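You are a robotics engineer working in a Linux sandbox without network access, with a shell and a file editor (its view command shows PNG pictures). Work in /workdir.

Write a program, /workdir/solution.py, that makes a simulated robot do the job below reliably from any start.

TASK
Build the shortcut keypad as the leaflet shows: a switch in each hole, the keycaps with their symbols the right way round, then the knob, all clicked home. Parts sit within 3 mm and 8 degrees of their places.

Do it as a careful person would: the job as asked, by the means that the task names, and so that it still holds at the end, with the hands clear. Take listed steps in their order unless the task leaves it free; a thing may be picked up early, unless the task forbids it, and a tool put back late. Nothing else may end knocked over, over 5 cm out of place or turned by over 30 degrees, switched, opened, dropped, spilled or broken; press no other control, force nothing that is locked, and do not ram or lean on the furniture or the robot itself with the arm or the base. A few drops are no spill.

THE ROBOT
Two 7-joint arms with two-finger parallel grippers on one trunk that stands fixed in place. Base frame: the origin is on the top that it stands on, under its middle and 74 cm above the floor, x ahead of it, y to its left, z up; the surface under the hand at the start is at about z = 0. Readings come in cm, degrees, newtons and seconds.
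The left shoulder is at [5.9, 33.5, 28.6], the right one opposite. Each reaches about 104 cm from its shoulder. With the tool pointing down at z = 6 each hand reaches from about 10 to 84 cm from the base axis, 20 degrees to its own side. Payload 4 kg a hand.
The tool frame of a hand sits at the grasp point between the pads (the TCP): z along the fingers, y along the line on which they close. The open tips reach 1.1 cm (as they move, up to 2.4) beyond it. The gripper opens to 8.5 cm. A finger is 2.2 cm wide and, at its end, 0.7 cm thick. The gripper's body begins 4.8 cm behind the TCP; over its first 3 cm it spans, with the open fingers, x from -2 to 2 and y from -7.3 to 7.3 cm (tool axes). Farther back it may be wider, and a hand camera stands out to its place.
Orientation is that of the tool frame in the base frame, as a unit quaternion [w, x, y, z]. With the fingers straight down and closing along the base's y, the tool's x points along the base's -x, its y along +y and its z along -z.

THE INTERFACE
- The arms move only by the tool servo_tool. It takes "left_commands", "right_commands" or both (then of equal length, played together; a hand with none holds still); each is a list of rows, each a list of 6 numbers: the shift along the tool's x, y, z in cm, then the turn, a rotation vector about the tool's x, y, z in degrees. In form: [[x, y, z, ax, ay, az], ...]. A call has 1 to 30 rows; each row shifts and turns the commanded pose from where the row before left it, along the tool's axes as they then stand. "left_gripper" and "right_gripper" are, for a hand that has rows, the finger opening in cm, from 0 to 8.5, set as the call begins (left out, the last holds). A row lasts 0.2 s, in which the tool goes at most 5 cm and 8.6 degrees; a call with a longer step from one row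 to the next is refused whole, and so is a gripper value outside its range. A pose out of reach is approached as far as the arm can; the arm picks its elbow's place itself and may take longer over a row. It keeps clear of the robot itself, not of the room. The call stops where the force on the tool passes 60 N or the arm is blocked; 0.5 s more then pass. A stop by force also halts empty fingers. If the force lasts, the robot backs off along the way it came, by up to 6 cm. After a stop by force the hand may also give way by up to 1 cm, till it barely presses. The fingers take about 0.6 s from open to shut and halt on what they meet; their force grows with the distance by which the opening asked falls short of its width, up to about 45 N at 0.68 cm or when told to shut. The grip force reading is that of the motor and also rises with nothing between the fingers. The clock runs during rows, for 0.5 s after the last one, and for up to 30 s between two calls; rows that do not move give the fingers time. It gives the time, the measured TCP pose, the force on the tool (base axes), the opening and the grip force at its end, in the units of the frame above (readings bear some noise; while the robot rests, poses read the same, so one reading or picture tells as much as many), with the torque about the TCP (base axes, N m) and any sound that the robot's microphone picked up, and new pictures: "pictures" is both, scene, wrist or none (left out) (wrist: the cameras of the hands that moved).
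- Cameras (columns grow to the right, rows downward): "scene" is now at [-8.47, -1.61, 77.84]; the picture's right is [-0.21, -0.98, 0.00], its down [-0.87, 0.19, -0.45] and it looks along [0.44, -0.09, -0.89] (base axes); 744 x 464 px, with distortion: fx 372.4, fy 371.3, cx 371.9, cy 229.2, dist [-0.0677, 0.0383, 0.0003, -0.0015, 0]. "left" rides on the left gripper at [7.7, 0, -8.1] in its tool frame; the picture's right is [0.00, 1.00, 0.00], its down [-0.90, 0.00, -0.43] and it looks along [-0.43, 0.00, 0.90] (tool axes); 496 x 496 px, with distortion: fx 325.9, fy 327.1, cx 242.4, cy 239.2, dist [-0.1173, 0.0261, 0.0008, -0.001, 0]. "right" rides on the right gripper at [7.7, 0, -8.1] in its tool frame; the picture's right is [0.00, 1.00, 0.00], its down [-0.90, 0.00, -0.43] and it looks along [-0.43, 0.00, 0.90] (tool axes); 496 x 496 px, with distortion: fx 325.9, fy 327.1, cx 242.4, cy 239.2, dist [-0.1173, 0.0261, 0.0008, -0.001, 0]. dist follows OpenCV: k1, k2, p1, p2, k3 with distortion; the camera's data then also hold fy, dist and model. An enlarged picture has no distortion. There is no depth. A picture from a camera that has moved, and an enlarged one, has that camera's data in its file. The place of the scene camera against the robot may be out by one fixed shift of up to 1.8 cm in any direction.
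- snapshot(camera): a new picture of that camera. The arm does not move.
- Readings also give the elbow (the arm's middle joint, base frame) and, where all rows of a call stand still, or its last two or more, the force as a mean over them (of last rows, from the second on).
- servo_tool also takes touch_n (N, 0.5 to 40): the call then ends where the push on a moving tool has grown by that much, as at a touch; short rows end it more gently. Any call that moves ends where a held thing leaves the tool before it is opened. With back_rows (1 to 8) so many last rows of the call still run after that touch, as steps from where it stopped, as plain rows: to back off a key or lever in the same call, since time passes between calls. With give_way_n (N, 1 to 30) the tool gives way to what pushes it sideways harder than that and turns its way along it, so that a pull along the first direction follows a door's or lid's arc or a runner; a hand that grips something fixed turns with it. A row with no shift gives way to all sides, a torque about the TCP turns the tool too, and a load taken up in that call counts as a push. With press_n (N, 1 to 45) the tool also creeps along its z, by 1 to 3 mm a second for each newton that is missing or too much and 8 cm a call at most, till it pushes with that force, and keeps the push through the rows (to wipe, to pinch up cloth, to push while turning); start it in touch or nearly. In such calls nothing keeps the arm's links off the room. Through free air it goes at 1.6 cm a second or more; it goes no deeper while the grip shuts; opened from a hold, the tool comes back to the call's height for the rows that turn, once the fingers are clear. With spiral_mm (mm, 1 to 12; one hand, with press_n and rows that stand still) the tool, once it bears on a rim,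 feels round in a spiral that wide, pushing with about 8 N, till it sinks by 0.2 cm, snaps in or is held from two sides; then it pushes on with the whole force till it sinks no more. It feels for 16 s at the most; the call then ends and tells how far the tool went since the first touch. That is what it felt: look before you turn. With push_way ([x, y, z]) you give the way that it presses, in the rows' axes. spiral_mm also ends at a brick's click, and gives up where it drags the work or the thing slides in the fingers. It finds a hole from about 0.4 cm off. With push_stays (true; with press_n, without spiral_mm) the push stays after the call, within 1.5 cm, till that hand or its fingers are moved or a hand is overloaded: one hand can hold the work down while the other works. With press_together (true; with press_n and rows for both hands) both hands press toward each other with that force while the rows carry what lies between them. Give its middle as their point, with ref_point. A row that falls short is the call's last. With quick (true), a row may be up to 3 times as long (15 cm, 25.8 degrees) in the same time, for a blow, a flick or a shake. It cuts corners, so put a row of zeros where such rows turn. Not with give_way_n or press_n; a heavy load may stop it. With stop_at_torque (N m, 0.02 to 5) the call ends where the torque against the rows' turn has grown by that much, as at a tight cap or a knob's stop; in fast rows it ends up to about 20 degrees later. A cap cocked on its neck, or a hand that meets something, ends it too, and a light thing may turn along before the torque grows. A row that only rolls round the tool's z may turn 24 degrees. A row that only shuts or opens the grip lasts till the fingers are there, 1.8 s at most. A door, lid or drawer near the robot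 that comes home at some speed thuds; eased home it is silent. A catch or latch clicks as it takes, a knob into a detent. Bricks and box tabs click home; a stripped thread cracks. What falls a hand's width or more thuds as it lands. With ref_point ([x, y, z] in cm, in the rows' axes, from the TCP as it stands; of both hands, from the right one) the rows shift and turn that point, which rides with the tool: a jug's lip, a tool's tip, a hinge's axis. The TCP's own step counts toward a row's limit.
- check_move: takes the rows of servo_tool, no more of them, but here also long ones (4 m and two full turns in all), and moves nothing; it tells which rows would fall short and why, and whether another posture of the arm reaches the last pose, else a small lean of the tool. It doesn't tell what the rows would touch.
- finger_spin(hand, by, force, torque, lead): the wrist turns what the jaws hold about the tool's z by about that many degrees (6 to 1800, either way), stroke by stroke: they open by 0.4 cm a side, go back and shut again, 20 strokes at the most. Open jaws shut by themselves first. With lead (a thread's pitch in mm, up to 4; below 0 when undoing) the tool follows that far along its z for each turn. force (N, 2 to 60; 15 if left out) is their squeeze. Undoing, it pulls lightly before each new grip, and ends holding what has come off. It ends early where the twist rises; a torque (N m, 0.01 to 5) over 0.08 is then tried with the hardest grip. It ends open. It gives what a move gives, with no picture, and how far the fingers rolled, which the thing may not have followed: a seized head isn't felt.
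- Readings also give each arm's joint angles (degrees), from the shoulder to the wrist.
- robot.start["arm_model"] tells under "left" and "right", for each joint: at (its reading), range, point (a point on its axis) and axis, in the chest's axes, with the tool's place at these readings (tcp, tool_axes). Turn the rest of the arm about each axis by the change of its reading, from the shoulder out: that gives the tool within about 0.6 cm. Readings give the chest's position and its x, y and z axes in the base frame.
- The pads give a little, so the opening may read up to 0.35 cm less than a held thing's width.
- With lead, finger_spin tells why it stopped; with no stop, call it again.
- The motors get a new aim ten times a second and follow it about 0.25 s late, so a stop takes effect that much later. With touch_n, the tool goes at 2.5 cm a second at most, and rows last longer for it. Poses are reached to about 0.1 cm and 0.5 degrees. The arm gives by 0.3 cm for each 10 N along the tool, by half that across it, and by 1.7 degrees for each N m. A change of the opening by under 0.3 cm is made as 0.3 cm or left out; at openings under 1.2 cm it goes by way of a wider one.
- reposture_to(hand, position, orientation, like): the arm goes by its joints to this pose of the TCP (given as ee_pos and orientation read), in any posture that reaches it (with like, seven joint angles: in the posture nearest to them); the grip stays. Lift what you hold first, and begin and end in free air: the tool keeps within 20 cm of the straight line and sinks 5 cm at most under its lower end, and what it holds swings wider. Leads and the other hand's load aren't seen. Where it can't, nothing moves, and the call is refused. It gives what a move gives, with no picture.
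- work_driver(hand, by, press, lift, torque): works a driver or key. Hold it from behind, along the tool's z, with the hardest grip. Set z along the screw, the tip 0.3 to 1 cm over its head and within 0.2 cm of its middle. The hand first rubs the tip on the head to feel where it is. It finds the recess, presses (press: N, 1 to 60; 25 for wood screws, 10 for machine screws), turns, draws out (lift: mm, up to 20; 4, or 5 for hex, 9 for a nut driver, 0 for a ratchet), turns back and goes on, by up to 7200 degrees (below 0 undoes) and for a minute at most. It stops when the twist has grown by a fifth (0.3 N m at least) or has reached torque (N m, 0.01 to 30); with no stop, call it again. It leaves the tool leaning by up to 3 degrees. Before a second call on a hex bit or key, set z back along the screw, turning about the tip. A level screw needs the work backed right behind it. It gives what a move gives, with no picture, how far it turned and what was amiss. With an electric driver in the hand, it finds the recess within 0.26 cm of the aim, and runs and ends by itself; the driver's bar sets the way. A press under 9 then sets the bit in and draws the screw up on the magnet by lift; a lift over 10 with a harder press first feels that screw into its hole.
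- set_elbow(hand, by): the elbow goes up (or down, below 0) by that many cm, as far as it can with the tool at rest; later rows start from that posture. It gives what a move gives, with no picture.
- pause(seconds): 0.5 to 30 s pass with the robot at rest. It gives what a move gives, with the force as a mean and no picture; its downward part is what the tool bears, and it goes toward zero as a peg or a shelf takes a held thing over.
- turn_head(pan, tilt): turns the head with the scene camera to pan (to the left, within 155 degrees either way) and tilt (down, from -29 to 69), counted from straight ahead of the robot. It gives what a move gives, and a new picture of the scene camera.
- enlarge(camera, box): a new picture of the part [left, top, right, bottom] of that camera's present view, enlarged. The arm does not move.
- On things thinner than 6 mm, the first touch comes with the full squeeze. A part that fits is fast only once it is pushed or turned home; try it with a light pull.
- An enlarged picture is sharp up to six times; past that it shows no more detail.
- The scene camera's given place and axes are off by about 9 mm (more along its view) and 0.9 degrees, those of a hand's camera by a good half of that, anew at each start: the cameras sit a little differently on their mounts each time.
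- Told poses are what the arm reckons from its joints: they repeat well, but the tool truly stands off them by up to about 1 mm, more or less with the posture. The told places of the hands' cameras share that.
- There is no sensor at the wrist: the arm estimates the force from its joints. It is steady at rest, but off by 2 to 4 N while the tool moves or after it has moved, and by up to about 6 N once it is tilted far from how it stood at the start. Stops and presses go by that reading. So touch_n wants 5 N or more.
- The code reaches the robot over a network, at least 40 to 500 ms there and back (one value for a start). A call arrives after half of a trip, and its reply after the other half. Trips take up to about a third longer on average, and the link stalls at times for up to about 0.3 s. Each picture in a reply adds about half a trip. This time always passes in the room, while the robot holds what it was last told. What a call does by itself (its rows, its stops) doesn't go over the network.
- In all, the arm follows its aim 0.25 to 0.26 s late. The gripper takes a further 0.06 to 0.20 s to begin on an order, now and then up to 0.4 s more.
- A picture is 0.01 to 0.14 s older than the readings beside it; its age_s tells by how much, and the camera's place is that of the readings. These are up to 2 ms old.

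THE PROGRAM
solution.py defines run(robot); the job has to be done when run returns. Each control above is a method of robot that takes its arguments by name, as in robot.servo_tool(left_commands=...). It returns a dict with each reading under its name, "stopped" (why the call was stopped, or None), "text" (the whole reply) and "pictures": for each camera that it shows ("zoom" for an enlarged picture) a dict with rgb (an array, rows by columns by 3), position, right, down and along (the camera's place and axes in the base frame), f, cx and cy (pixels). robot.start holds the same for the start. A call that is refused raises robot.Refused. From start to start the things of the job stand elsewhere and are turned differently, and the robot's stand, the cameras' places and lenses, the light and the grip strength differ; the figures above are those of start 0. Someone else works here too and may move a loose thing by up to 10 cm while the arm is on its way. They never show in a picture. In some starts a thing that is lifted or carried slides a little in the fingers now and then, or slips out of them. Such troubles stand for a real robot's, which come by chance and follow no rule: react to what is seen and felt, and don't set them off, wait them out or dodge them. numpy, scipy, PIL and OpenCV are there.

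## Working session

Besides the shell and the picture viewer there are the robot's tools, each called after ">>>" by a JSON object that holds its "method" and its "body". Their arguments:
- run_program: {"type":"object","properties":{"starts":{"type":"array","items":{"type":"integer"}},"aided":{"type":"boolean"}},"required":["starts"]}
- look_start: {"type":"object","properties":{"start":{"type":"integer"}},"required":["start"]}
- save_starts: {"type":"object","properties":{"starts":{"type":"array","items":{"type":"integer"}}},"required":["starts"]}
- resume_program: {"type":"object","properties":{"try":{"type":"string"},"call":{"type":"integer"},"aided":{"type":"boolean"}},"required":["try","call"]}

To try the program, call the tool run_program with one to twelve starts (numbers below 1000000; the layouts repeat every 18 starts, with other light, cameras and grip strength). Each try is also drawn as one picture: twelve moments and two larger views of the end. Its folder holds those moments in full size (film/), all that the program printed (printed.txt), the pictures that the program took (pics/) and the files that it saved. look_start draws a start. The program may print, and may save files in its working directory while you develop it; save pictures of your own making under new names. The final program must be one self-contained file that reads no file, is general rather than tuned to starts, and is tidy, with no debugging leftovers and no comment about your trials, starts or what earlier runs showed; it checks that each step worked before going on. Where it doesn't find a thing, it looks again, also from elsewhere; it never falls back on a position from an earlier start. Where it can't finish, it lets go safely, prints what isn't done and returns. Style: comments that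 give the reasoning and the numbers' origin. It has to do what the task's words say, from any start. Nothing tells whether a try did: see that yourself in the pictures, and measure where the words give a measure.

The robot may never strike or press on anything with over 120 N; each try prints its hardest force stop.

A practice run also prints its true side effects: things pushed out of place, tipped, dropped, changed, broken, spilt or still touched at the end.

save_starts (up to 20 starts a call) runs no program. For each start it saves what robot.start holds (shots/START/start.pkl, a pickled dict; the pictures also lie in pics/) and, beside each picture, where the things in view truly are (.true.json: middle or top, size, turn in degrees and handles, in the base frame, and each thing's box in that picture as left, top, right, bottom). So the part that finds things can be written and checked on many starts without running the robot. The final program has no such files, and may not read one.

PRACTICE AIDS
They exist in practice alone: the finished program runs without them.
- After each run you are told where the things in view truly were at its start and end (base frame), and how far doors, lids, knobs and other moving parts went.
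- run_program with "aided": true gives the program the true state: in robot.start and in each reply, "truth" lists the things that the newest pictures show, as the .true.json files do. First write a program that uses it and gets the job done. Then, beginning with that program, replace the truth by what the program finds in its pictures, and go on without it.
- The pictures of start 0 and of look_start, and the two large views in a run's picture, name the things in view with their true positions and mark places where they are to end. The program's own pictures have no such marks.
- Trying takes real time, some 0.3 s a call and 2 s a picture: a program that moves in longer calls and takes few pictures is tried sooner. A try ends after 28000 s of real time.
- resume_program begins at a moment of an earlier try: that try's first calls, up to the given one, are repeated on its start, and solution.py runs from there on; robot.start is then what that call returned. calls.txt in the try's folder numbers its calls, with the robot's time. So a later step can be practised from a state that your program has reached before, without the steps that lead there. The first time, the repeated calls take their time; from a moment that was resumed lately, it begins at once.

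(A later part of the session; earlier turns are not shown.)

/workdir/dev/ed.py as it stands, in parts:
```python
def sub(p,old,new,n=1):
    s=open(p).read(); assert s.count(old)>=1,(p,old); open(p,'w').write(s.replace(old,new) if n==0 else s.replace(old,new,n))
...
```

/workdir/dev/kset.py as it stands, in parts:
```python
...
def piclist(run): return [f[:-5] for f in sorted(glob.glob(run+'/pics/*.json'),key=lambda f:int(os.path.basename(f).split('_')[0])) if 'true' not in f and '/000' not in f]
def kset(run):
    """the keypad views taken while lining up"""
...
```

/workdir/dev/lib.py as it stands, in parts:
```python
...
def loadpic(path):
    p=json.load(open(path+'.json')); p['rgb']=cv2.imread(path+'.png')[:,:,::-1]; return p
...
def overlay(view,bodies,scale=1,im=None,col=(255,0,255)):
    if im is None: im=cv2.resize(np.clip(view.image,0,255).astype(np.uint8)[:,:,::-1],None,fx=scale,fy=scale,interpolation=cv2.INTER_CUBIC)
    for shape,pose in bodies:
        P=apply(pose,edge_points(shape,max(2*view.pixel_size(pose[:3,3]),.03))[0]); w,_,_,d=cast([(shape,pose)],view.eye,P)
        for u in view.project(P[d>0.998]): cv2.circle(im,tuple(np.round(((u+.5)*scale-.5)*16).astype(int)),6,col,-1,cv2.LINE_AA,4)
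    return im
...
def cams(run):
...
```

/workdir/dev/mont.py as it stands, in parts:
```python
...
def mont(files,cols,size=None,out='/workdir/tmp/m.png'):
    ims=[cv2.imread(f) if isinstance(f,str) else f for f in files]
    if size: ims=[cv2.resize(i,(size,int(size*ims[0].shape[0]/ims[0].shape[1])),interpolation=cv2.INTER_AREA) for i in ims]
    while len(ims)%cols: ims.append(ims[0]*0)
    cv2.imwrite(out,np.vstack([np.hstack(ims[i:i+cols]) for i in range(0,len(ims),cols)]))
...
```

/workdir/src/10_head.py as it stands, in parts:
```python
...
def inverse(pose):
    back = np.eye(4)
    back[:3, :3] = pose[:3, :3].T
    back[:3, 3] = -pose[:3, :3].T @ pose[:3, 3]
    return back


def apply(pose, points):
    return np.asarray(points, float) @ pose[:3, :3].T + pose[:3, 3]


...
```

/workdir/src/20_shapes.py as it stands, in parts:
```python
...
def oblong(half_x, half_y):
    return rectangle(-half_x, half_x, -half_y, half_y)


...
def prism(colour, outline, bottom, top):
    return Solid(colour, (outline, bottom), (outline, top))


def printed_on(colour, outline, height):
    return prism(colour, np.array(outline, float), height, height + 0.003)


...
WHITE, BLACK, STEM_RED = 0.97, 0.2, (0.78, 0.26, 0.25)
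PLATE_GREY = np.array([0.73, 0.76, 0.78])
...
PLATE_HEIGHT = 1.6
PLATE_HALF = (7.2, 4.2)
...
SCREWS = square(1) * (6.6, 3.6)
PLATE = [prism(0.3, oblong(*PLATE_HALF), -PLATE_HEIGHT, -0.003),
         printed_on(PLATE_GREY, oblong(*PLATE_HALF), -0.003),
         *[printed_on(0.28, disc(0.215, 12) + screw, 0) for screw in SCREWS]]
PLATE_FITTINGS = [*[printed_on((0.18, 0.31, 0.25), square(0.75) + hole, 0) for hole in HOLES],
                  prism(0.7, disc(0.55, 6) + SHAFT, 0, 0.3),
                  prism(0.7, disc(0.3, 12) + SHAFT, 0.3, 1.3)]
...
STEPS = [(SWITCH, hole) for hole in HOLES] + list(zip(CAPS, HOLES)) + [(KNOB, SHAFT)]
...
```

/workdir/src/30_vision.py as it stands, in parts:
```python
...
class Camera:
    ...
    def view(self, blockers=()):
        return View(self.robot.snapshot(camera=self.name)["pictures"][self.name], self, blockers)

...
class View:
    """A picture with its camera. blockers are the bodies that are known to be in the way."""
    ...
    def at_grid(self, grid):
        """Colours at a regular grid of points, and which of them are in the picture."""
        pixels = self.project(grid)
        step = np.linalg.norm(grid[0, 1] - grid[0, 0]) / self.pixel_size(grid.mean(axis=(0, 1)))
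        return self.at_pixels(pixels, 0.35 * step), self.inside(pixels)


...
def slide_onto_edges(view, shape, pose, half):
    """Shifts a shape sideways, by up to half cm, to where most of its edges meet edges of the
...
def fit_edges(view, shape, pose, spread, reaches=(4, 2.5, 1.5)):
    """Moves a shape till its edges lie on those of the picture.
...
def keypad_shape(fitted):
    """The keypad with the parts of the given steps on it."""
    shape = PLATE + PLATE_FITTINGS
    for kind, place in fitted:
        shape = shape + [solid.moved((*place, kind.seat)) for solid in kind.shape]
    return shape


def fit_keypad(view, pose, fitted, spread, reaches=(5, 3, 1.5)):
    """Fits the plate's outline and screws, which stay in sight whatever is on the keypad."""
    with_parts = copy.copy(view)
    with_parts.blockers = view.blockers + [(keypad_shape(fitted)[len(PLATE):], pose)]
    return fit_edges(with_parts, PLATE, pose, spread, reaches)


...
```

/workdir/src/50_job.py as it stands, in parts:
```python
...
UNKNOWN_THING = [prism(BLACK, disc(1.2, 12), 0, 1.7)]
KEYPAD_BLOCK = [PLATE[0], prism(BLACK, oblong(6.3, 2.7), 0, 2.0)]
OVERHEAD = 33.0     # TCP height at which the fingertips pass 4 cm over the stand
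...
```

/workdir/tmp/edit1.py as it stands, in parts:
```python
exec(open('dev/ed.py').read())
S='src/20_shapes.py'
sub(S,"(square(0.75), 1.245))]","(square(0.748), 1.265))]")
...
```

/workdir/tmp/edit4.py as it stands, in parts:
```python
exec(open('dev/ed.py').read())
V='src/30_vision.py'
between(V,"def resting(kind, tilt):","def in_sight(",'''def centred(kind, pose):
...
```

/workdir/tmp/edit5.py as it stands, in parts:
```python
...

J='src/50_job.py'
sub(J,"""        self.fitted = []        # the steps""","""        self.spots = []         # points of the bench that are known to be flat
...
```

```bash
cd /workdir && for f in dev/build.py dev/inject_drop.py dev/kset.py dev/lib.py dev/ed.py dev/story.py dev/stats.py dev/mont.py; do echo "=== $f"; cat $f; done; ls dev runs
```

```text
=== dev/build.py
import glob,sys
src=''.join(open(f).read() for f in sorted(glob.glob('/workdir/src/[0-9]*.py')))
if 'final' in sys.argv:
    src=''.join(l for l in src.splitlines(True) if not l.rstrip().endswith('#dbg'))
else:
    src+='''

import time as _time, traceback as _tb
_LOG=open('log.txt','w'); _T0=_time.time()
def note(*a,level=1):
    if level<3: print('%5.0f'%(_time.time()-_T0)+('~' if level>1 else ' '),*['(%.2f %.2f %.2f | %.1f %.1f %.1f)'%(*x[:3,3],*angles_of(x)) if getattr(x,'shape',None)==(4,4) else x for x in a],file=_LOG,flush=True)
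_run=run
def run(robot):
    np.set_printoptions(suppress=True,linewidth=200)
    try: _run(robot)
    except BaseException:
        note('CRASH',_tb.format_exc()); print('CRASH')
    note('END cpu',_time.process_time())
'''
for mode in sys.argv[1:]:
    if mode!='final': src+=open(f'/workdir/dev/inject_{mode}.py').read()
open('/workdir/solution.py','w').write(src.rstrip('\n')+'\n')
compile(src,'s','exec')
=== dev/inject_drop.py

# practice only: lets each part fall once on or near the keypad
_insert=Builder.insert; _done=set(); _rng=None
def _dropping(self,arm,place):
    global _rng
    if _rng is None: _rng=np.random.default_rng(int(abs(self.keypad[0,3])*1000))
    n=len(self.fitted)
    if n in _done or n in (0,1,3,5): return _insert(self,arm,place)
    _done.add(n)
    at=apply(self.keypad,(_rng.uniform(-7.5,7.5),_rng.uniform(-5,5),0)); goal=arm.pose.copy(); goal[:2,3]=at[:2]
    if self.headroom(arm,[goal],3.0)<1: return _insert(self,arm,place)
    arm.move_near(goal); v=_rng.normal(0,1.0,2); asked=arm.asked
    note('INJECT drop',self.carried[0].name,apply(inverse(self.keypad),at).round(1),v.round(1))
    try: arm.servo([[*v.tolist(),0,0,0,0]]*2+[STILL],asked+1.0)
    except Trouble: pass
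    arm.set_gap(asked)
    raise Trouble('injected')
Builder.insert=_dropping
=== dev/kset.py
exec(open('dev/lib.py').read())
def piclist(run): return [f[:-5] for f in sorted(glob.glob(run+'/pics/*.json'),key=lambda f:int(os.path.basename(f).split('_')[0])) if 'true' not in f and '/000' not in f]
def kset(run):
    """the keypad views taken while lining up"""
    C=cams(run); st=int(run.split('start')[1]); s=pickle.load(open(f'shots/{st%18}/start.pkl','rb')); pics=piclist(run)
    z=[i for i,f in enumerate(pics) if 'zoom' in f and json.load(open(f+'.json'))['position'][2]<50]
    L=open(run+'/log.txt').read().splitlines(); out=[]; k=0
    for j,l in enumerate(L):
        if '=== step' in l: n=int(l.split()[3])
        if m:=re.search(r' held \[(.*?)\] \[(.*?)\] moved \[(.*?)\] (\S+) (\S+)',l):
            i=z[k]; k+=1; f=re.search(r'keypad fit \((.*?)\|(.*?)\) (\S+)',' '.join(L[j+1:j+3]))
            if not f: continue
            h=pics[i+1].split('_')[-1]; v=View(loadpic(pics[i+1]),C[h])
            tool=v.told@inverse(View(s['pictures'][h],lens()).told)@tool_of(s,h); v.blockers=[(finger_shape(float(m[5])),tool)]
            a=np.array(m[2].split(),float); held=frame(np.array(m[1].split(),float))@frame(pitch=180)@frame((0,0,0),*a)
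            t=re.search(r' touch \[(.*?)\]',' '.join(L[j+1:j+14]))
            out.append(dict(view=v,K=frame(np.array(f[1].split(),float),float(f[2].split()[0])),sup=float(f[3]),n=n,tool=tool,held=held,path=pics[i+1],touch=np.array(t[1].split(),float) if t else None,hand=h,run=run))
    return out
=== dev/lib.py
import glob,pickle,json,time,sys,os
LEVEL=1
def note(*a,level=1):
    if level<=LEVEL: print(*[(x[:3,3].round(2),angles_of(x).round(1)) if getattr(x,'shape',None)==(4,4) else x for x in a])
for f in sorted(glob.glob('/workdir/src/[1-8]*.py')): exec(compile(open(f).read(),f,'exec'))
sys.path.insert(0,'/workdir/dev')
from mont import mont
def lens(c=None):
    m=np.eye(4)
    if c is not None: m[:3,3]=c[:3]; m[:3,:3]=Rotation.from_rotvec(c[3:6],degrees=True).as_matrix()
    c=Camera(None,'x'); c.mount=m; return c
def loadpic(path):
    p=json.load(open(path+'.json')); p['rgb']=cv2.imread(path+'.png')[:,:,::-1]; return p
def tool_of(r,h):
    q=r[h+'_orientation']; T=frame(r[h+'_ee_pos']); T[:3,:3]=Rotation.from_quat([*q[1:],q[0]]).as_matrix(); return T
def overlay(view,bodies,scale=1,im=None,col=(255,0,255)):
    if im is None: im=cv2.resize(np.clip(view.image,0,255).astype(np.uint8)[:,:,::-1],None,fx=scale,fy=scale,interpolation=cv2.INTER_CUBIC)
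    for shape,pose in bodies:
        P=apply(pose,edge_points(shape,max(2*view.pixel_size(pose[:3,3]),.03))[0]); w,_,_,d=cast([(shape,pose)],view.eye,P)
        for u in view.project(P[d>0.998]): cv2.circle(im,tuple(np.round(((u+.5)*scale-.5)*16).astype(int)),6,col,-1,cv2.LINE_AA,4)
    return im
def truth(st):
    T={}
    for c in ['scene','left','right']:
        for t in json.load(open(f'/workdir/shots/{st%18}/pics/000_{c}.true.json'))['things']: T[(t['name'],tuple(t['centre']))]=t
    return list(T.values())
import re
def cams(run):
    C={}
    for l in open(run+'/log.txt'):
        m=re.search(r'calibrate (\w+) \d+ \[(.*?)\] rms px \S+ \[(.*?)\] (\S+)',l)
        if m:
            c=Camera(None,m[1]); c.mount=nudge(np.array(m[2].split(),float)); c.tint=np.array(m[3].split(),float); c.zero=float(m[4]); C[m[1]]=c
        m=re.search(r'  keypad \((.*?)\|(.*?)\)',l)
        if m and 'K' not in C or m and 'scene' not in C: C['K']=frame(np.array(m[1].split(),float),float(m[2].split()[0]))
    return C
=== dev/ed.py
def sub(p,old,new,n=1):
    s=open(p).read(); assert s.count(old)>=1,(p,old); open(p,'w').write(s.replace(old,new) if n==0 else s.replace(old,new,n))
def between(p,a,b,new):
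    s=open(p).read(); i=s.index(a); j=s.index(b,i) if b else len(s); open(p,'w').write(s[:i]+new+s[j:])
=== dev/story.py
import sys,re
# one line per step: what happened
for run in sys.argv[1:]:
    L=open(run+'/log.txt').read().splitlines(); print('##',run,L[-1][:60]); out=[]
    for l in L+['0 === step end']:
        if '=== step' in l:
            if len(out)>1 and any(not o.startswith(('home','ok')) for o in out[1:]): print(' '.join(out)[:900])
            out=['['+' '.join(l.split()[3:5])+']']; seen=False
        elif m:=re.search(r'INJECT (\w+) .*?\[(.*?)\]',l): out.append(m[1].upper()+'('+','.join(m[2].split()[:2])+')')
        elif m:=re.search(r'STRAY \((.*?)\|(.*?)\) (\S+)',l): out.append('stray(z%s s%s)'%(m[1].split()[2],m[3]))
        elif m:=re.search(r' plan (\w)\w+ .*?\((.*?)\|(.*?)\).* (home|aside|pinch \S+) \d+',l):
            if seen or 'pinch' in m[4] and out[-1].startswith('stray'): out.append(m[4].replace(' ','')+('' if abs(float(m[3].split()[1]))<5 else '/%d'%float(m[3].split()[1])))
            seen=False
        elif '  seen' in l: seen=True
        elif m:=re.search(r"TROUBLE Trouble\(.(.*).\)",l):
            seen=False
            if m[1]!='injected': out.append('!'+m[1].replace('the ','')[:42]+'!')
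        elif 'survey' in l and out: out.append('survey')
        elif m:=re.search(r'felt \[(.*?)\]',l): out.append('spiral'+m[1].split()[2])
        elif re.search('CRASH|Error|wide|keypad found|heard (?!snap)|unmoved.*None',l): out.append('<'+' '.join(l.split()[1:4])+'>')
=== dev/stats.py
import sys,re,numpy as np,collections
np.set_printoptions(suppress=True,precision=3,linewidth=200)
A=lambda s:np.array(s.split(),float)
R=collections.defaultdict(list)
for run in sys.argv[1:]:
    cur={}; F=collections.Counter()
    for l in open(run+'/log.txt'):
        if '=== step' in l: k=l.split()[-1]; cur={}
        if m:=re.search(r'held \[(.*?)\] \[(.*?)\] moved \[(.*?)\] (\S+)',l): cur.update(moved=A(m[3]),ang=A(m[2]),sup=float(m[4]))
        if (m:=re.search(r'keypad fit \((.*?)\|',l)) and 'touch' not in cur: cur['kz']=A(m[1])[2]-1.6
        if m:=re.search(r' touch \[(.*?)\]',l): cur['touch']=A(m[1])
        if m:=re.search(r'home\? .*?\[(.*?)\] (\S+) \((.*?), (.*?), \[(.*?)\]',l): cur['home']=[float(m[4]),max(map(float,m[5].split(',')))]
        if (m:=re.search(r'pressed (\d+) True \[(.*?)\]',l)) and 'home' in cur and 'touch' in cur:
            F[k[:3],m[1]]+=1; R[k].append([*cur['moved'],cur['ang'][1],cur['sup'],cur['kz'],*cur['touch'],A(m[2])[2],*cur['home']])
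    print(run,dict(F))
print('      moved xyz, pitch, sup, kz, touch xyz, pressed z, home sup, like')
for k,v in R.items():
    v=np.array(v); print(k,len(v)); print(' mean',v.mean(0)); print(' std ',v.std(0)); print(' min ',v.min(0)); print(' max ',v.max(0))
    print(' touch+movedz',(v[:,8]+v[:,2]).std().round(3),'touch-movedz',(v[:,8]-v[:,2]).std().round(3),'with kz',(v[:,8]+v[:,2]+v[:,5]).std().round(3), 'touch-pressed',(v[:,8]-v[:,9]).mean().round(3),(v[:,8]-v[:,9]).std().round(3))
=== dev/mont.py
import sys,cv2,numpy as np
def mont(files,cols,size=None,out='/workdir/tmp/m.png'):
    ims=[cv2.imread(f) if isinstance(f,str) else f for f in files]
    if size: ims=[cv2.resize(i,(size,int(size*ims[0].shape[0]/ims[0].shape[1])),interpolation=cv2.INTER_AREA) for i in ims]
    while len(ims)%cols: ims.append(ims[0]*0)
    cv2.imwrite(out,np.vstack([np.hstack(ims[i:i+cols]) for i in range(0,len(ims),cols)]))
if __name__=='__main__':
    mont(sys.argv[3:],int(sys.argv[1]),int(sys.argv[2]))
dev:
base.py
brief.py
build.py
callof.py
ed.py
geo1.py
geo2.py
geo3.py
geo4.py
geo5.py
geo6.py
held_set.py
inject_drop.py
kset.py
lib.py
mont.py
showlog.sh
stats.py
story.py
survey_test.py
t1.py
t1a.py
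t2.py
t3.py
t4.py
t5.py
t5b.py
t6.py
t7.py
t8.py

runs:
002_start0
003_start0
003_start1
003_start2
003_start3
003_start4
003_start5
003_start6
003_start7
003_start8
004_start0
005_start0
006_start0
007_start0
008_start0
009_start0
009_start1
010_start0
010_start1
011_start0
012_start0
013_start2
014_start0
014_start1
014_start2
014_start3
015_start1
016_start1
016_start4
016_start5
016_start6
017_start1
017_start4
017_start7
017_start8
```

```bash
cd /workdir && cat > tmp/side.py <<'EOF'
exec(open('dev/kset.py').read())
S=kset('runs/016_start5')+kset('runs/016_start6')
print(len(S))
# rectify the side walls of the keypad as seen in the hand's views
ims=[]
for s in S[::5]:
    v=s['view']; K=s['K']
    e=apply(inverse(K),v.eye)
    print(s['n'],e.round(1),s['sup'])
s=S[0]
ims=[]
for s in [S[0],S[4],S[9],S[18]]:
    im=overlay(s['view'],[(PLATE,s['K'])],2); ims.append(im)
mont(ims,2,800)
EOF
python tmp/side.py; ls runs/003_start0/pics | head -50
```

```text
38
0 [ 2.6  1.3 13.5] 0.96
5 [ 2.7 -2.  13.4] 0.9
10 [ 4.5  1.9 12.5] 0.98
15 [ 4.4 -1.5 12.5] 1.0
1 [ 5.4  1.3 13.3] 1.0
6 [ 5.4 -2.  13.3] 0.99
11 [ 7.9  1.3 12.8] 0.99
16 [ 7.4 -1.6 13. ] 1.0
000_left.json
000_left.png
000_right.json
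000_right.png
000_scene.json
000_scene.png
006_scene.json
006_scene.png
007_zoom.json
007_zoom.png
008_zoom.json
008_zoom.png
```

View /workdir/tmp/m.png

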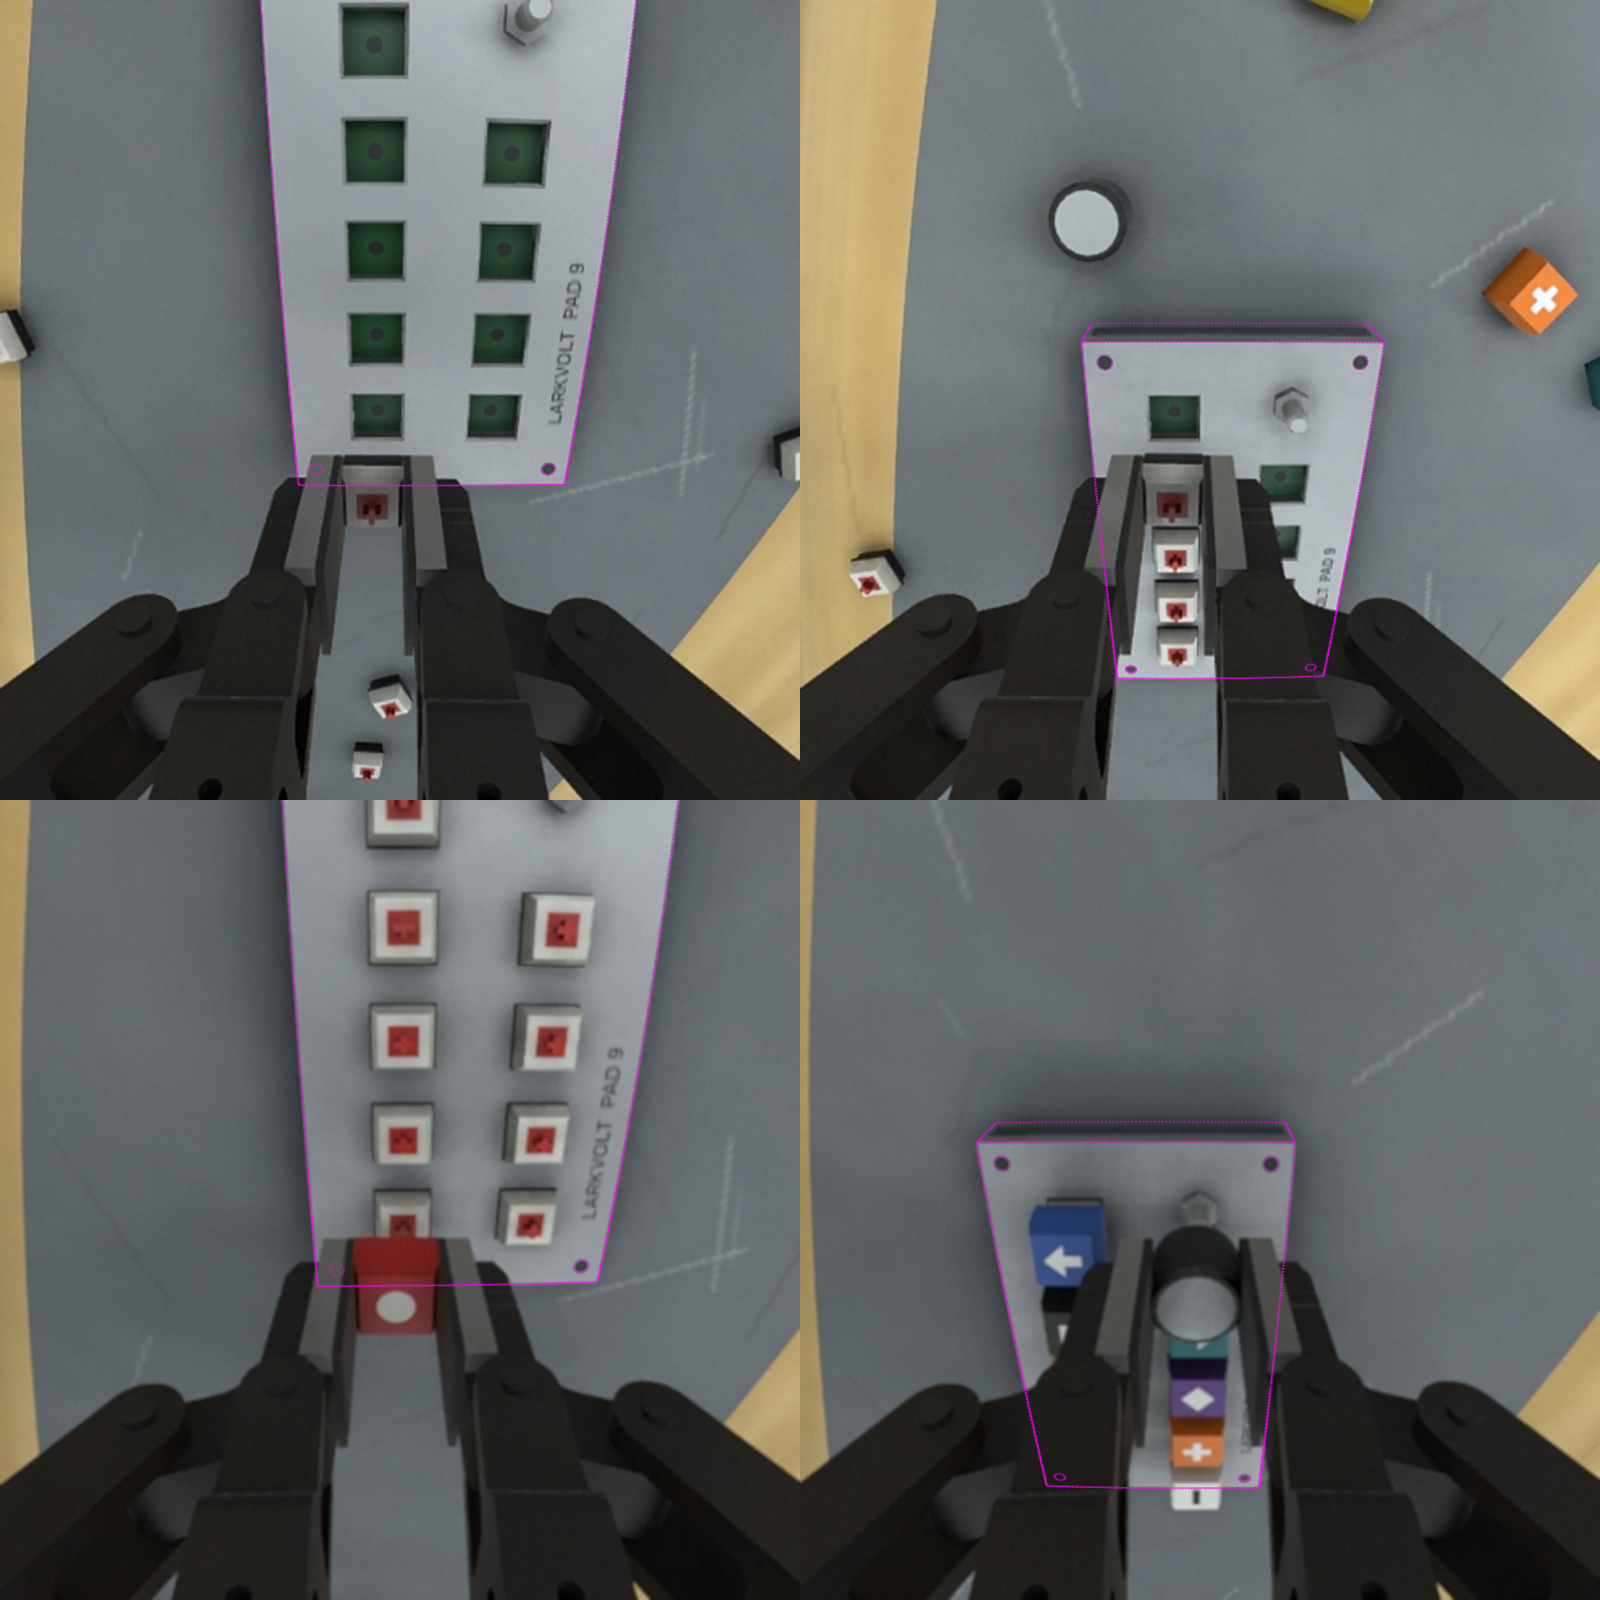

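```bash
cd /workdir && cat > tmp/side.py <<'EOF'
exec(open('dev/kset.py').read())
rows=[]
for run in ['runs/016_start6','runs/017_start8','runs/017_start7']:
    C=cams(run); pics=piclist(run); K=C['K']
    for f in pics[:22]:
        h=f.split('_')[-1]
        if h not in('left','right'): continue
        v=View(loadpic(f),C[h])
        e=apply(inverse(K),v.eye)
        if np.linalg.norm(e)>40: continue
        P,s=fit_keypad(v,K,[],(.3,.3,.1,2,0,0))
        if s<.6: continue
        for ax,sg in itertools.product((0,1),(-1,1)):
            out=sg*e[ax]-PLATE_HALF[ax]
            if out/e[2]>0.15:
                z=np.arange(0.5,-2.4,-0.02); t=np.arange(-3,3,0.02)*(1 if ax==0 else 1)
                g=np.zeros((len(z),len(t),3)); g[...,ax]=sg*PLATE_HALF[ax]; g[...,1-ax]=t; g[...,2]=z[:,None]
                im,vis=v.at_grid(apply(P,g))
                if vis.mean()>.9:
                    prof=np.median(im.mean(2),axis=1); d=np.diff(prof)
                    pk=[(round(z[i]-.01,2),round(float(d[i]),1)) for i in range(1,len(d)-1) if abs(d[i])>=abs(d[i-1]) and abs(d[i])>abs(d[i+1]) and abs(d[i])>.5]
                    print(f[-25:],ax,sg,'slope',round(out/e[2],2),pk,[int(prof[i]) for i in (5,40,55,80,95,130)])
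                    rows.append(np.clip(im[:,:,::-1]*1.5,0,255).astype(np.uint8))
mont(rows[:20],4)
EOF
python tmp/side.py
```

```text
017_start8/pics/069_right 1 -1 slope 0.16 [(np.float64(0.47), -1.1), (np.float64(0.43), -1.3), (np.float64(0.39), -1.4), (np.float64(0.31), -1.5), (np.float64(0.19), -1.6), (np.float64(0.15), -1.7), (np.float64(0.11), -1.6), (np.float64(0.07), -1.7), (np.float64(0.01), -1.7), (np.float64(-0.03), -1.7), (np.float64(-0.07), -1.7), (np.float64(-0.11), -1.7), (np.float64(-0.15), -1.7), (np.float64(-0.21), -1.7), (np.float64(-0.33), -1.5), (np.float64(-0.45), -1.3), (np.float64(-0.51), -1.2), (np.float64(-0.55), -1.0), (np.float64(-0.71), -0.7), (np.float64(-0.77), -0.6)] [138, 84, 67, 57, 57, 59]
```

View /workdir/tmp/m.png

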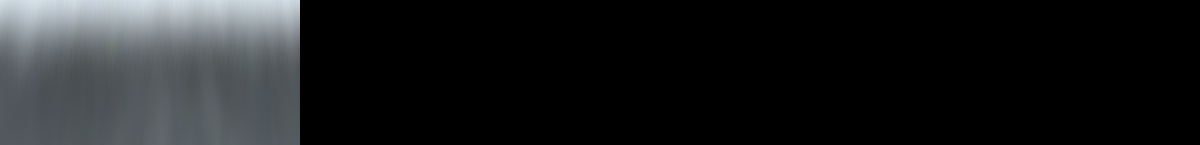

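```bash
cd /workdir && cat > tmp/side.py <<'EOF'
exec(open('dev/kset.py').read())
rows=[]
for run in ['runs/016_start6','runs/016_start5','runs/014_start3','runs/014_start0']:
    C=cams(run); pics=piclist(run); K=C['K']
    for f in pics[15:110]:
        h=f.split('_')[-1]
        if h not in('left','right'): continue
        v=View(loadpic(f),C[h])
        e=apply(inverse(K),v.eye)
        if np.linalg.norm(e)>40: continue
        for ax,sg in itertools.product((0,1),(-1,1)):
            out=sg*e[ax]-PLATE_HALF[ax]
            if out/e[2]>0.35:
                z=np.arange(0.5,-2.4,-0.02); t=np.arange(-3,3,0.02)*(1 if ax==0 else 1)
                g=np.zeros((len(z),len(t),3)); g[...,ax]=sg*PLATE_HALF[ax]; g[...,1-ax]=t; g[...,2]=z[:,None]
                im,vis=v.at_grid(apply(K,g))
                if vis.mean()>.9:
                    prof=np.median(im.mean(2),axis=1); d=np.diff(cv2.GaussianBlur(prof[:,None],(0,0),2)[:,0])
                    pk=[(float(round(z[i]-.01,2)),round(float(d[i]),1)) for i in range(1,len(d)-1) if abs(d[i])>=abs(d[i-1]) and abs(d[i])>abs(d[i+1]) and abs(d[i])>.7]
                    if prof[5]>90:
                        print(f[-25:],ax,sg,'slope',round(out/e[2],2),pk,[int(prof[i]) for i in (5,40,55,80,95,130)])
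                        rows.append(np.clip(im[:,:,::-1]*1.5,0,255).astype(np.uint8))
mont(rows[:20],4)
EOF
python tmp/side.py
```

```text
016_start6/pics/229_right 0 1 slope 0.42 [(-0.11, -3.5), (-0.69, -1.9), (-1.35, 0.7)] [144, 85, 70, 44, 52, 64]
016_start6/pics/238_right 0 1 slope 0.42 [(-0.17, -3.6), (-0.77, -1.8), (-1.43, 0.8)] [147, 94, 75, 44, 51, 65]
016_start6/pics/378_right 1 1 slope 0.42 [(-0.09, -5.0)] [163, 68, 44, 35, 41, 51]
016_start6/pics/517_right 1 -1 slope 0.77 [(-0.07, -3.2), (-0.63, -1.8)] [129, 75, 58, 36, 37, 55]
016_start6/pics/556_right 0 1 slope 0.43 [(-0.29, -2.9), (-0.85, -1.6)] [130, 98, 75, 43, 43, 57]
016_start6/pics/567_right 0 1 slope 0.4 [(-0.21, -2.9), (-0.75, -1.8)] [147, 103, 83, 50, 53, 65]
/016_start6/pics/581_left 0 1 slope 1.21 [(-0.01, -7.5), (-0.65, -3.1), (-1.67, 1.2)] [165, 86, 71, 43, 50, 81]
/016_start6/pics/610_left 0 1 slope 1.05 [(-0.03, -6.7), (-0.67, -2.4), (-1.79, 1.0)] [153, 77, 63, 37, 42, 68]
/016_start5/pics/237_left 0 1 slope 0.38 [(-0.27, -7.9), (-0.81, -2.0), (-1.51, 1.5)] [167, 111, 88, 55, 53, 72]
/016_start5/pics/249_left 0 1 slope 0.38 [(-0.27, -6.4), (-0.87, -1.9), (-1.49, 1.2)] [157, 111, 82, 48, 49, 67]
/016_start5/pics/259_left 1 -1 slope 1.26 [(0.05, -8.5), (-0.45, -3.4), (-1.59, 2.0)] [155, 86, 52, 44, 48, 92]
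016_start5/pics/459_right 0 1 slope 1.12 [(-0.09, -8.1), (-0.69, -1.5), (-1.33, 0.8), (-1.81, 1.0)] [153, 58, 48, 29, 35, 63]
016_start5/pics/531_right 0 1 slope 0.36 [(-0.09, -3.7), (-0.61, -2.0), (-1.41, 0.7)] [143, 89, 69, 47, 55, 66]
016_start5/pics/601_right 0 1 slope 0.5 [(-0.35, -2.8), (-0.85, -1.4)] [120, 102, 69, 42, 39, 55]
016_start5/pics/601_right 1 -1 slope 0.61 [(-0.01, -4.7), (-0.55, -1.9)] [160, 84, 62, 46, 48, 65]
016_start5/pics/667_right 1 -1 slope 0.38 [(0.07, -3.4), (-0.43, -1.8)] [147, 82, 57, 50, 52, 62]
016_start5/pics/706_right 0 1 slope 0.39 [(-0.43, -3.0), (-0.95, -1.6)] [124, 119, 82, 54, 44, 57]
016_start5/pics/715_right 0 1 slope 0.36 [(-0.35, -2.5), (-0.91, -1.7)] [121, 113, 84, 52, 49, 63]
/014_start3/pics/157_left 0 1 slope 0.98 [(-0.37, -9.6), (-0.91, -3.5), (-1.99, 1.4)] [164, 154, 74, 39, 37, 59]
/014_start3/pics/212_left 0 -1 slope 0.94 [(0.39, -10.2), (-0.11, -4.4), (-0.85, 0.8), (-1.29, 1.6), (-1.71, 1.0)] [153, 54, 50, 62, 85, 118]
/014_start3/pics/213_left 0 -1 slope 0.93 [(0.37, -10.0), (-0.11, -4.2), (-0.87, 0.8), (-1.29, 1.5), (-1.67, 1.0), (-1.85, 0.9)] [155, 53, 50, 61, 83, 116]
014_start3/pics/359_right 1 -1 slope 1.02 [(0.11, -6.1), (-0.43, -2.6), (-1.49, 1.4)] [167, 85, 52, 43, 49, 80]
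014_start3/pics/360_right 1 -1 slope 1.01 [(0.13, -6.0), (-0.45, -2.5), (-1.53, 1.4)] [165, 84, 51, 42, 47, 78]
014_start3/pics/380_right 0 1 slope 1.1 [(-0.17, -6.3), (-0.71, -2.5), (-1.87, 1.4)] [165, 91, 78, 44, 40, 74]
014_start3/pics/384_right 0 1 slope 1.13 [(-0.17, -5.6), (-0.67, -2.6), (-1.89, 1.4)] [147, 81, 64, 37, 34, 66]
014_start3/pics/403_right 0 1 slope 1.11 [(-0.15, -7.0), (-0.65, -2.7), (-1.85, 1.7)] [174, 93, 73, 45, 42, 81]
014_start3/pics/407_right 0 1 slope 1.11 [(-0.17, -6.1), (-0.67, -2.9), (-1.87, 1.7)] [165, 91, 73, 43, 39, 76]
014_start3/pics/426_right 1 -1 slope 0.77 [(0.17, -6.2), (-0.37, -2.6), (-1.53, 1.1)] [164, 76, 47, 42, 47, 74]
014_start3/pics/430_right 1 -1 slope 0.78 [(0.19, -6.0), (-0.35, -2.5), (-1.61, 1.1)] [157, 71, 45, 39, 46, 72]
014_start3/pics/431_right 1 -1 slope 0.78 [(0.19, -6.1), (-0.35, -2.4), (-1.53, 1.1)] [156, 70, 44, 38, 45, 71]
014_start3/pics/450_right 1 -1 slope 0.76 [(0.17, -6.3), (-0.37, -2.7), (-1.65, 1.0)] [166, 79, 48, 43, 49, 76]
014_start3/pics/454_right 1 -1 slope 0.75 [(0.17, -5.9), (-0.39, -2.5), (-1.51, 1.1), (-1.81, 0.8)] [164, 77, 47, 43, 47, 74]
014_start3/pics/455_right 1 -1 slope 0.76 [(0.17, -6.2), (-0.37, -2.7), (-1.33, 0.9), (-1.53, 1.1), (-1.79, 0.7)] [170, 80, 50, 45, 52, 77]
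/014_start0/pics/098_left 0 -1 slope 0.4 [(0.21, -4.7), (-0.31, -3.4)] [143, 58, 41, 47, 50, 60]
/014_start0/pics/110_left 1 -1 slope 0.43 [(-0.25, -4.3), (-0.65, -0.9), (-0.81, -2.3), (-1.51, 0.8)] [119, 87, 74, 38, 38, 51]
014_start0/pics/334_right 1 -1 slope 0.59 [(0.21, -4.8), (-0.27, -2.1), (-0.37, -2.2)] [135, 66, 43, 48, 53, 67]
/014_start0/pics/383_left 0 -1 slope 1.68 [(0.03, -7.9), (-0.47, -4.0), (-1.29, 0.9), (-1.65, 1.2)] [141, 78, 42, 36, 42, 71]
/014_start0/pics/412_left 1 -1 slope 0.83 [(-0.21, -4.8), (-0.87, -2.6), (-1.47, 0.9), (-1.93, 0.7)] [102, 65, 61, 30, 30, 51]
/014_start0/pics/439_left 1 -1 slope 0.35 [(-0.27, -2.3), (-0.81, -1.7)] [106, 85, 69, 40, 39, 47]
/014_start0/pics/466_left 1 -1 slope 0.71 [(-0.15, -3.9), (-0.75, -2.4), (-1.43, 0.8)] [111, 72, 69, 37, 38, 59]
/014_start0/pics/478_left 0 1 slope 0.45 [(-0.67, -4.2), (-1.29, -2.3)] [119, 119, 118, 73, 45, 35]
/014_start0/pics/485_left 0 1 slope 0.37 [(-0.83, -2.7), (-1.05, -4.5), (-1.37, -1.1), (-1.57, -2.0)] [142, 141, 141, 88, 70, 38]
/014_start0/pics/601_left 1 -1 slope 0.79 [(0.01, -3.5), (-0.53, -2.6), (-1.25, 0.9), (-1.71, 0.9)] [106, 77, 55, 38, 46, 70]
```

View /workdir/tmp/m.png

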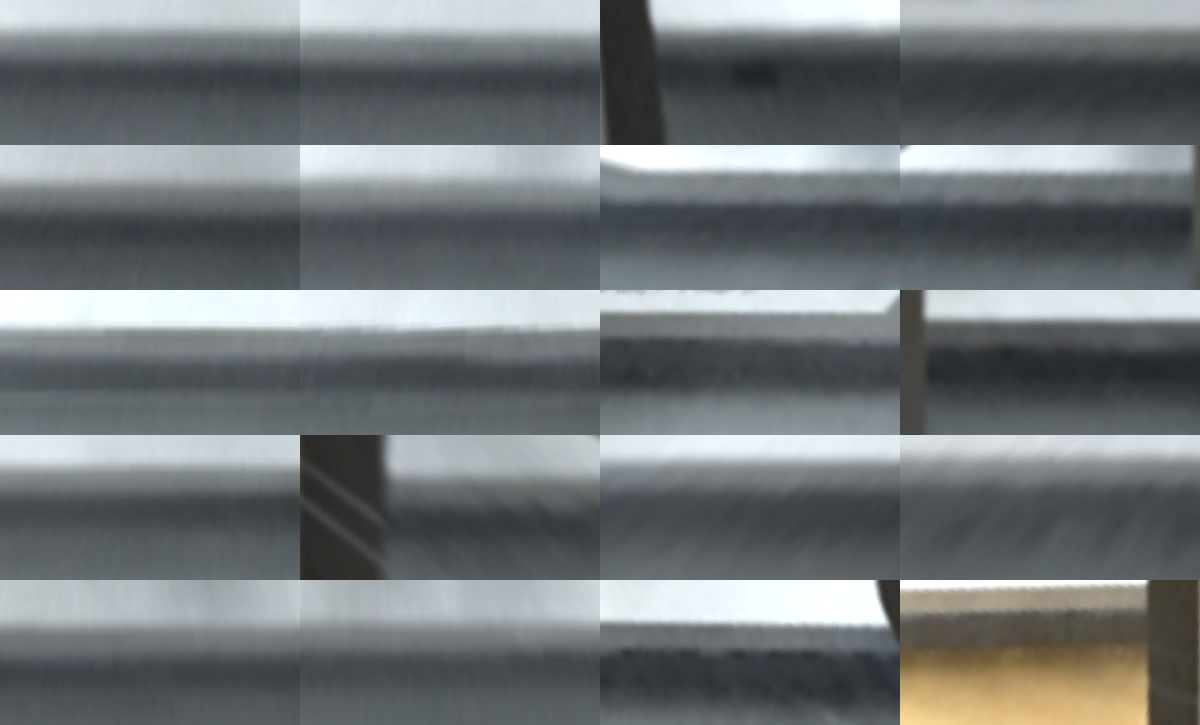

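```bash
cd /workdir && cat > tmp/e.py <<'EOF'
exec(open('dev/ed.py').read())
sub('src/20_shapes.py','''PLATE = [prism(0.3, oblong(*PLATE_HALF), -PLATE_HEIGHT, -0.003),
         printed_on(PLATE_GREY, oblong(*PLATE_HALF), -0.003),
''','''CASE = prism(0.3, oblong(7.1, 4.1), -PLATE_HEIGHT, -0.55)
PLATE = [prism(PLATE_GREY, oblong(*PLATE_HALF), -0.55, 0),
''')
sub('src/30_vision.py','shape = PLATE + PLATE_FITTINGS','shape = PLATE + [CASE] + PLATE_FITTINGS')
sub('src/30_vision.py','''    with_parts.blockers = view.blockers + [(keypad_shape(fitted)[len(PLATE):], pose)]''','''    with_parts.blockers = view.blockers + [(keypad_shape(fitted)[len(PLATE) + 1:], pose)]''')
sub('src/50_job.py','KEYPAD_BLOCK = [PLATE[0], prism','KEYPAD_BLOCK = [prism(BLACK, oblong(*PLATE_HALF), -PLATE_HEIGHT, 0),\n                prism')
EOF
python tmp/e.py; cat > tmp/kt.py <<'EOF'
exec(open('dev/kset.py').read())
np.set_printoptions(suppress=True,precision=2,linewidth=200)
rng=np.random.default_rng(0)
cl=(0.3,0.3,0.1,2,0,0)
R=[]
for run in sys.argv[1:]:
  for s in kset(run):
    v=s['view']; K=s['K']; K[2,3]=1.6; fitted=STEPS[:s['n']]; full=keypad_shape(fitted); nocase=[x for x in full if x is not CASE]
    t=time.time()
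    P0=slide_onto_edges(v,nocase,K,.5); t1=time.time()
    F,sf=fit_edges(v,nocase,P0,cl,(3,1.5)); t2=time.time()
    P,sp=fit_keypad(v,F,fitted,cl,(2.5,1.5))
    pl=(*STEPS[s['n']][1],0)
    # place of the target as seen along the ray
    d=lambda A,B: apply(inverse(B),apply(A,pl))-pl
    print(run[-10:],s['n'],s['hand'][0],'old',s['sup'],d(s['K'],P),'full',round(sf,2),d(F,P),'plate',round(sp,2),'z',round(P[2,3]-1.6,2),round(F[2,3]-1.6,2),'touch',s['touch'], '%.2f %.2f'%(t1-t,t2-t1))
EOF
python tmp/kt.py runs/017_start8 runs/016_start6
```

```text
017_start8 0 l old 0.7 [-0.21 -0.    0.  ] full 0.81 [ 0.    0.   -0.02] plate 0.98 z -0.0 -0.02 touch [ 0.06 -0.02  0.48] 0.01 0.02
017_start8 1 l old 0.84 [-0.02 -0.   -0.  ] full 0.81 [-0.01  0.01 -0.  ] plate 0.98 z 0.0 0.0 touch [0.03 0.01 0.11] 0.02 0.03
017_start8 2 l old 0.99 [ 0.01 -0.   -0.02] full 0.79 [ 0.    0.   -0.01] plate 0.99 z 0.02 0.01 touch [0.09 0.06 0.09] 0.02 0.03
017_start8 3 l old 0.99 [-0.    0.    0.01] full 0.78 [-0.  0. -0.] plate 0.98 z -0.01 -0.01 touch [-0.03 -0.01  0.13] 0.03 0.04
017_start8 4 r old 0.81 [-0.   -0.   -0.03] full 0.78 [0. 0. 0.] plate 0.97 z 0.03 0.04 touch [-0.03 -0.09  0.05] 0.02 0.04
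017_start8 5 r old 0.94 [-0.    0.01 -0.04] full 0.77 [-0.01  0.   -0.01] plate 0.92 z 0.04 0.03 touch [-0.02  0.02  0.45] 0.05 0.06
017_start8 6 r old 0.74 [ 0.19  0.01 -0.03] full 0.81 [-0.  0. -0.] plate 0.99 z 0.03 0.02 touch [0.03 0.04 0.41] 0.04 0.17
016_start6 0 r old 0.95 [ 0.   -0.01 -0.04] full 0.63 [ 0.   -0.   -0.01] plate 0.95 z 0.04 0.03 touch [-0.03 -0.04  0.1 ] 0.02 0.03
016_start6 1 r old 1.0 [-0.    0.   -0.03] full 0.66 [ 0.01 -0.01 -0.02] plate 0.98 z 0.03 0.01 touch [-0.05  0.02  0.09] 0.02 0.03
016_start6 2 r old 0.99 [-0.01  0.   -0.03] full 0.66 [ 0.   -0.   -0.01] plate 0.97 z 0.03 0.03 touch [-0.03  0.03  0.08] 0.02 0.04
016_start6 3 r old 0.81 [ 0.01  0.01 -0.04] full 0.69 [ 0.   -0.   -0.01] plate 0.95 z 0.04 0.03 touch [-0.06  0.01  0.08] 0.02 0.04
016_start6 4 r old 0.83 [-0.    0.01 -0.07] full 0.71 [-0.01 -0.   -0.01] plate 0.95 z 0.07 0.06 touch [-0.02 -0.    0.11] 0.02 0.05
016_start6 5 r old 0.95 [-0.    0.   -0.01] full 0.75 [-0.01 -0.   -0.01] plate 0.95 z 0.01 0.01 touch [0.   0.01 0.14] 0.04 0.06
016_start6 6 r old 0.99 [ 0.    0.   -0.02] full 0.74 [ 0. -0. -0.] plate 0.99 z 0.02 0.02 touch [-0.02 -0.    0.07] 0.04 0.06
016_start6 7 r old 0.98 [-0.01  0.   -0.02] full 0.76 [-0. -0.  0.] plate 0.99 z 0.02 0.03 touch [-0.02  0.01  0.14] 0.04 0.07
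016_start6 8 r old 0.82 [ 0.05  0.   -0.01] full 0.69 [ 0.01  0.   -0.  ] plate 0.79 z 0.01 0.0 touch [-0.09 -0.    0.12] 0.04 0.07
016_start6 9 r old 0.99 [-0.   -0.01 -0.03] full 0.77 [-0.02  0.   -0.01] plate 0.97 z 0.03 0.02 touch [-0.01  0.    0.17] 0.06 0.10
016_start6 10 r old 0.99 [-0.   -0.   -0.02] full 0.76 [ 0.  0. -0.] plate 0.97 z 0.02 0.02 touch [0.02 0.02 0.19] 0.06 0.09
016_start6 11 r old 0.99 [-0.01  0.   -0.01] full 0.78 [-0.  0.  0.] plate 0.96 z 0.01 0.01 touch [-0.02  0.04  0.11] 0.04 0.09
016_start6 12 r old 0.82 [ 0.    0.   -0.02] full 0.77 [-0.    0.   -0.01] plate 0.88 z 0.02 0.02 touch [0.04 0.01 0.12] 0.05 0.10
016_start6 13 r old 0.82 [ 0.    0.   -0.03] full 0.79 [-0.  0. -0.] plate 0.96 z 0.03 0.03 touch [-0.01  0.01  0.13] 0.05 0.10
016_start6 14 l old 0.92 [ 0.01 -0.01  0.  ] full 0.87 [-0.02  0.   -0.01] plate 0.92 z -0.0 -0.02 touch [-0.01 -0.04  0.11] 0.08 0.13
016_start6 15 l old 1.0 [-0.   -0.   -0.01] full 0.86 [-0. -0. -0.] plate 0.98 z 0.01 0.01 touch [ 0.07 -0.04  0.25] 0.07 0.13
016_start6 16 l old 1.0 [0.   0.   0.01] full 0.84 [-0. -0. -0.] plate 0.98 z -0.01 -0.01 touch [ 0.04 -0.04  0.1 ] 0.14 0.13
016_start6 17 l old 1.0 [ 0.   -0.    0.01] full 0.86 [ 0. -0.  0.] plate 1.0 z -0.01 -0.01 touch [ 0.01 -0.01  0.12] 0.08 0.14
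016_start6 18 l old 0.9 [0.   0.01 0.  ] full 0.9 [ 0.05  0.   -0.02] plate 0.91 z -0.0 -0.02 touch [0.01 0.   0.12] 0.08 0.15
```

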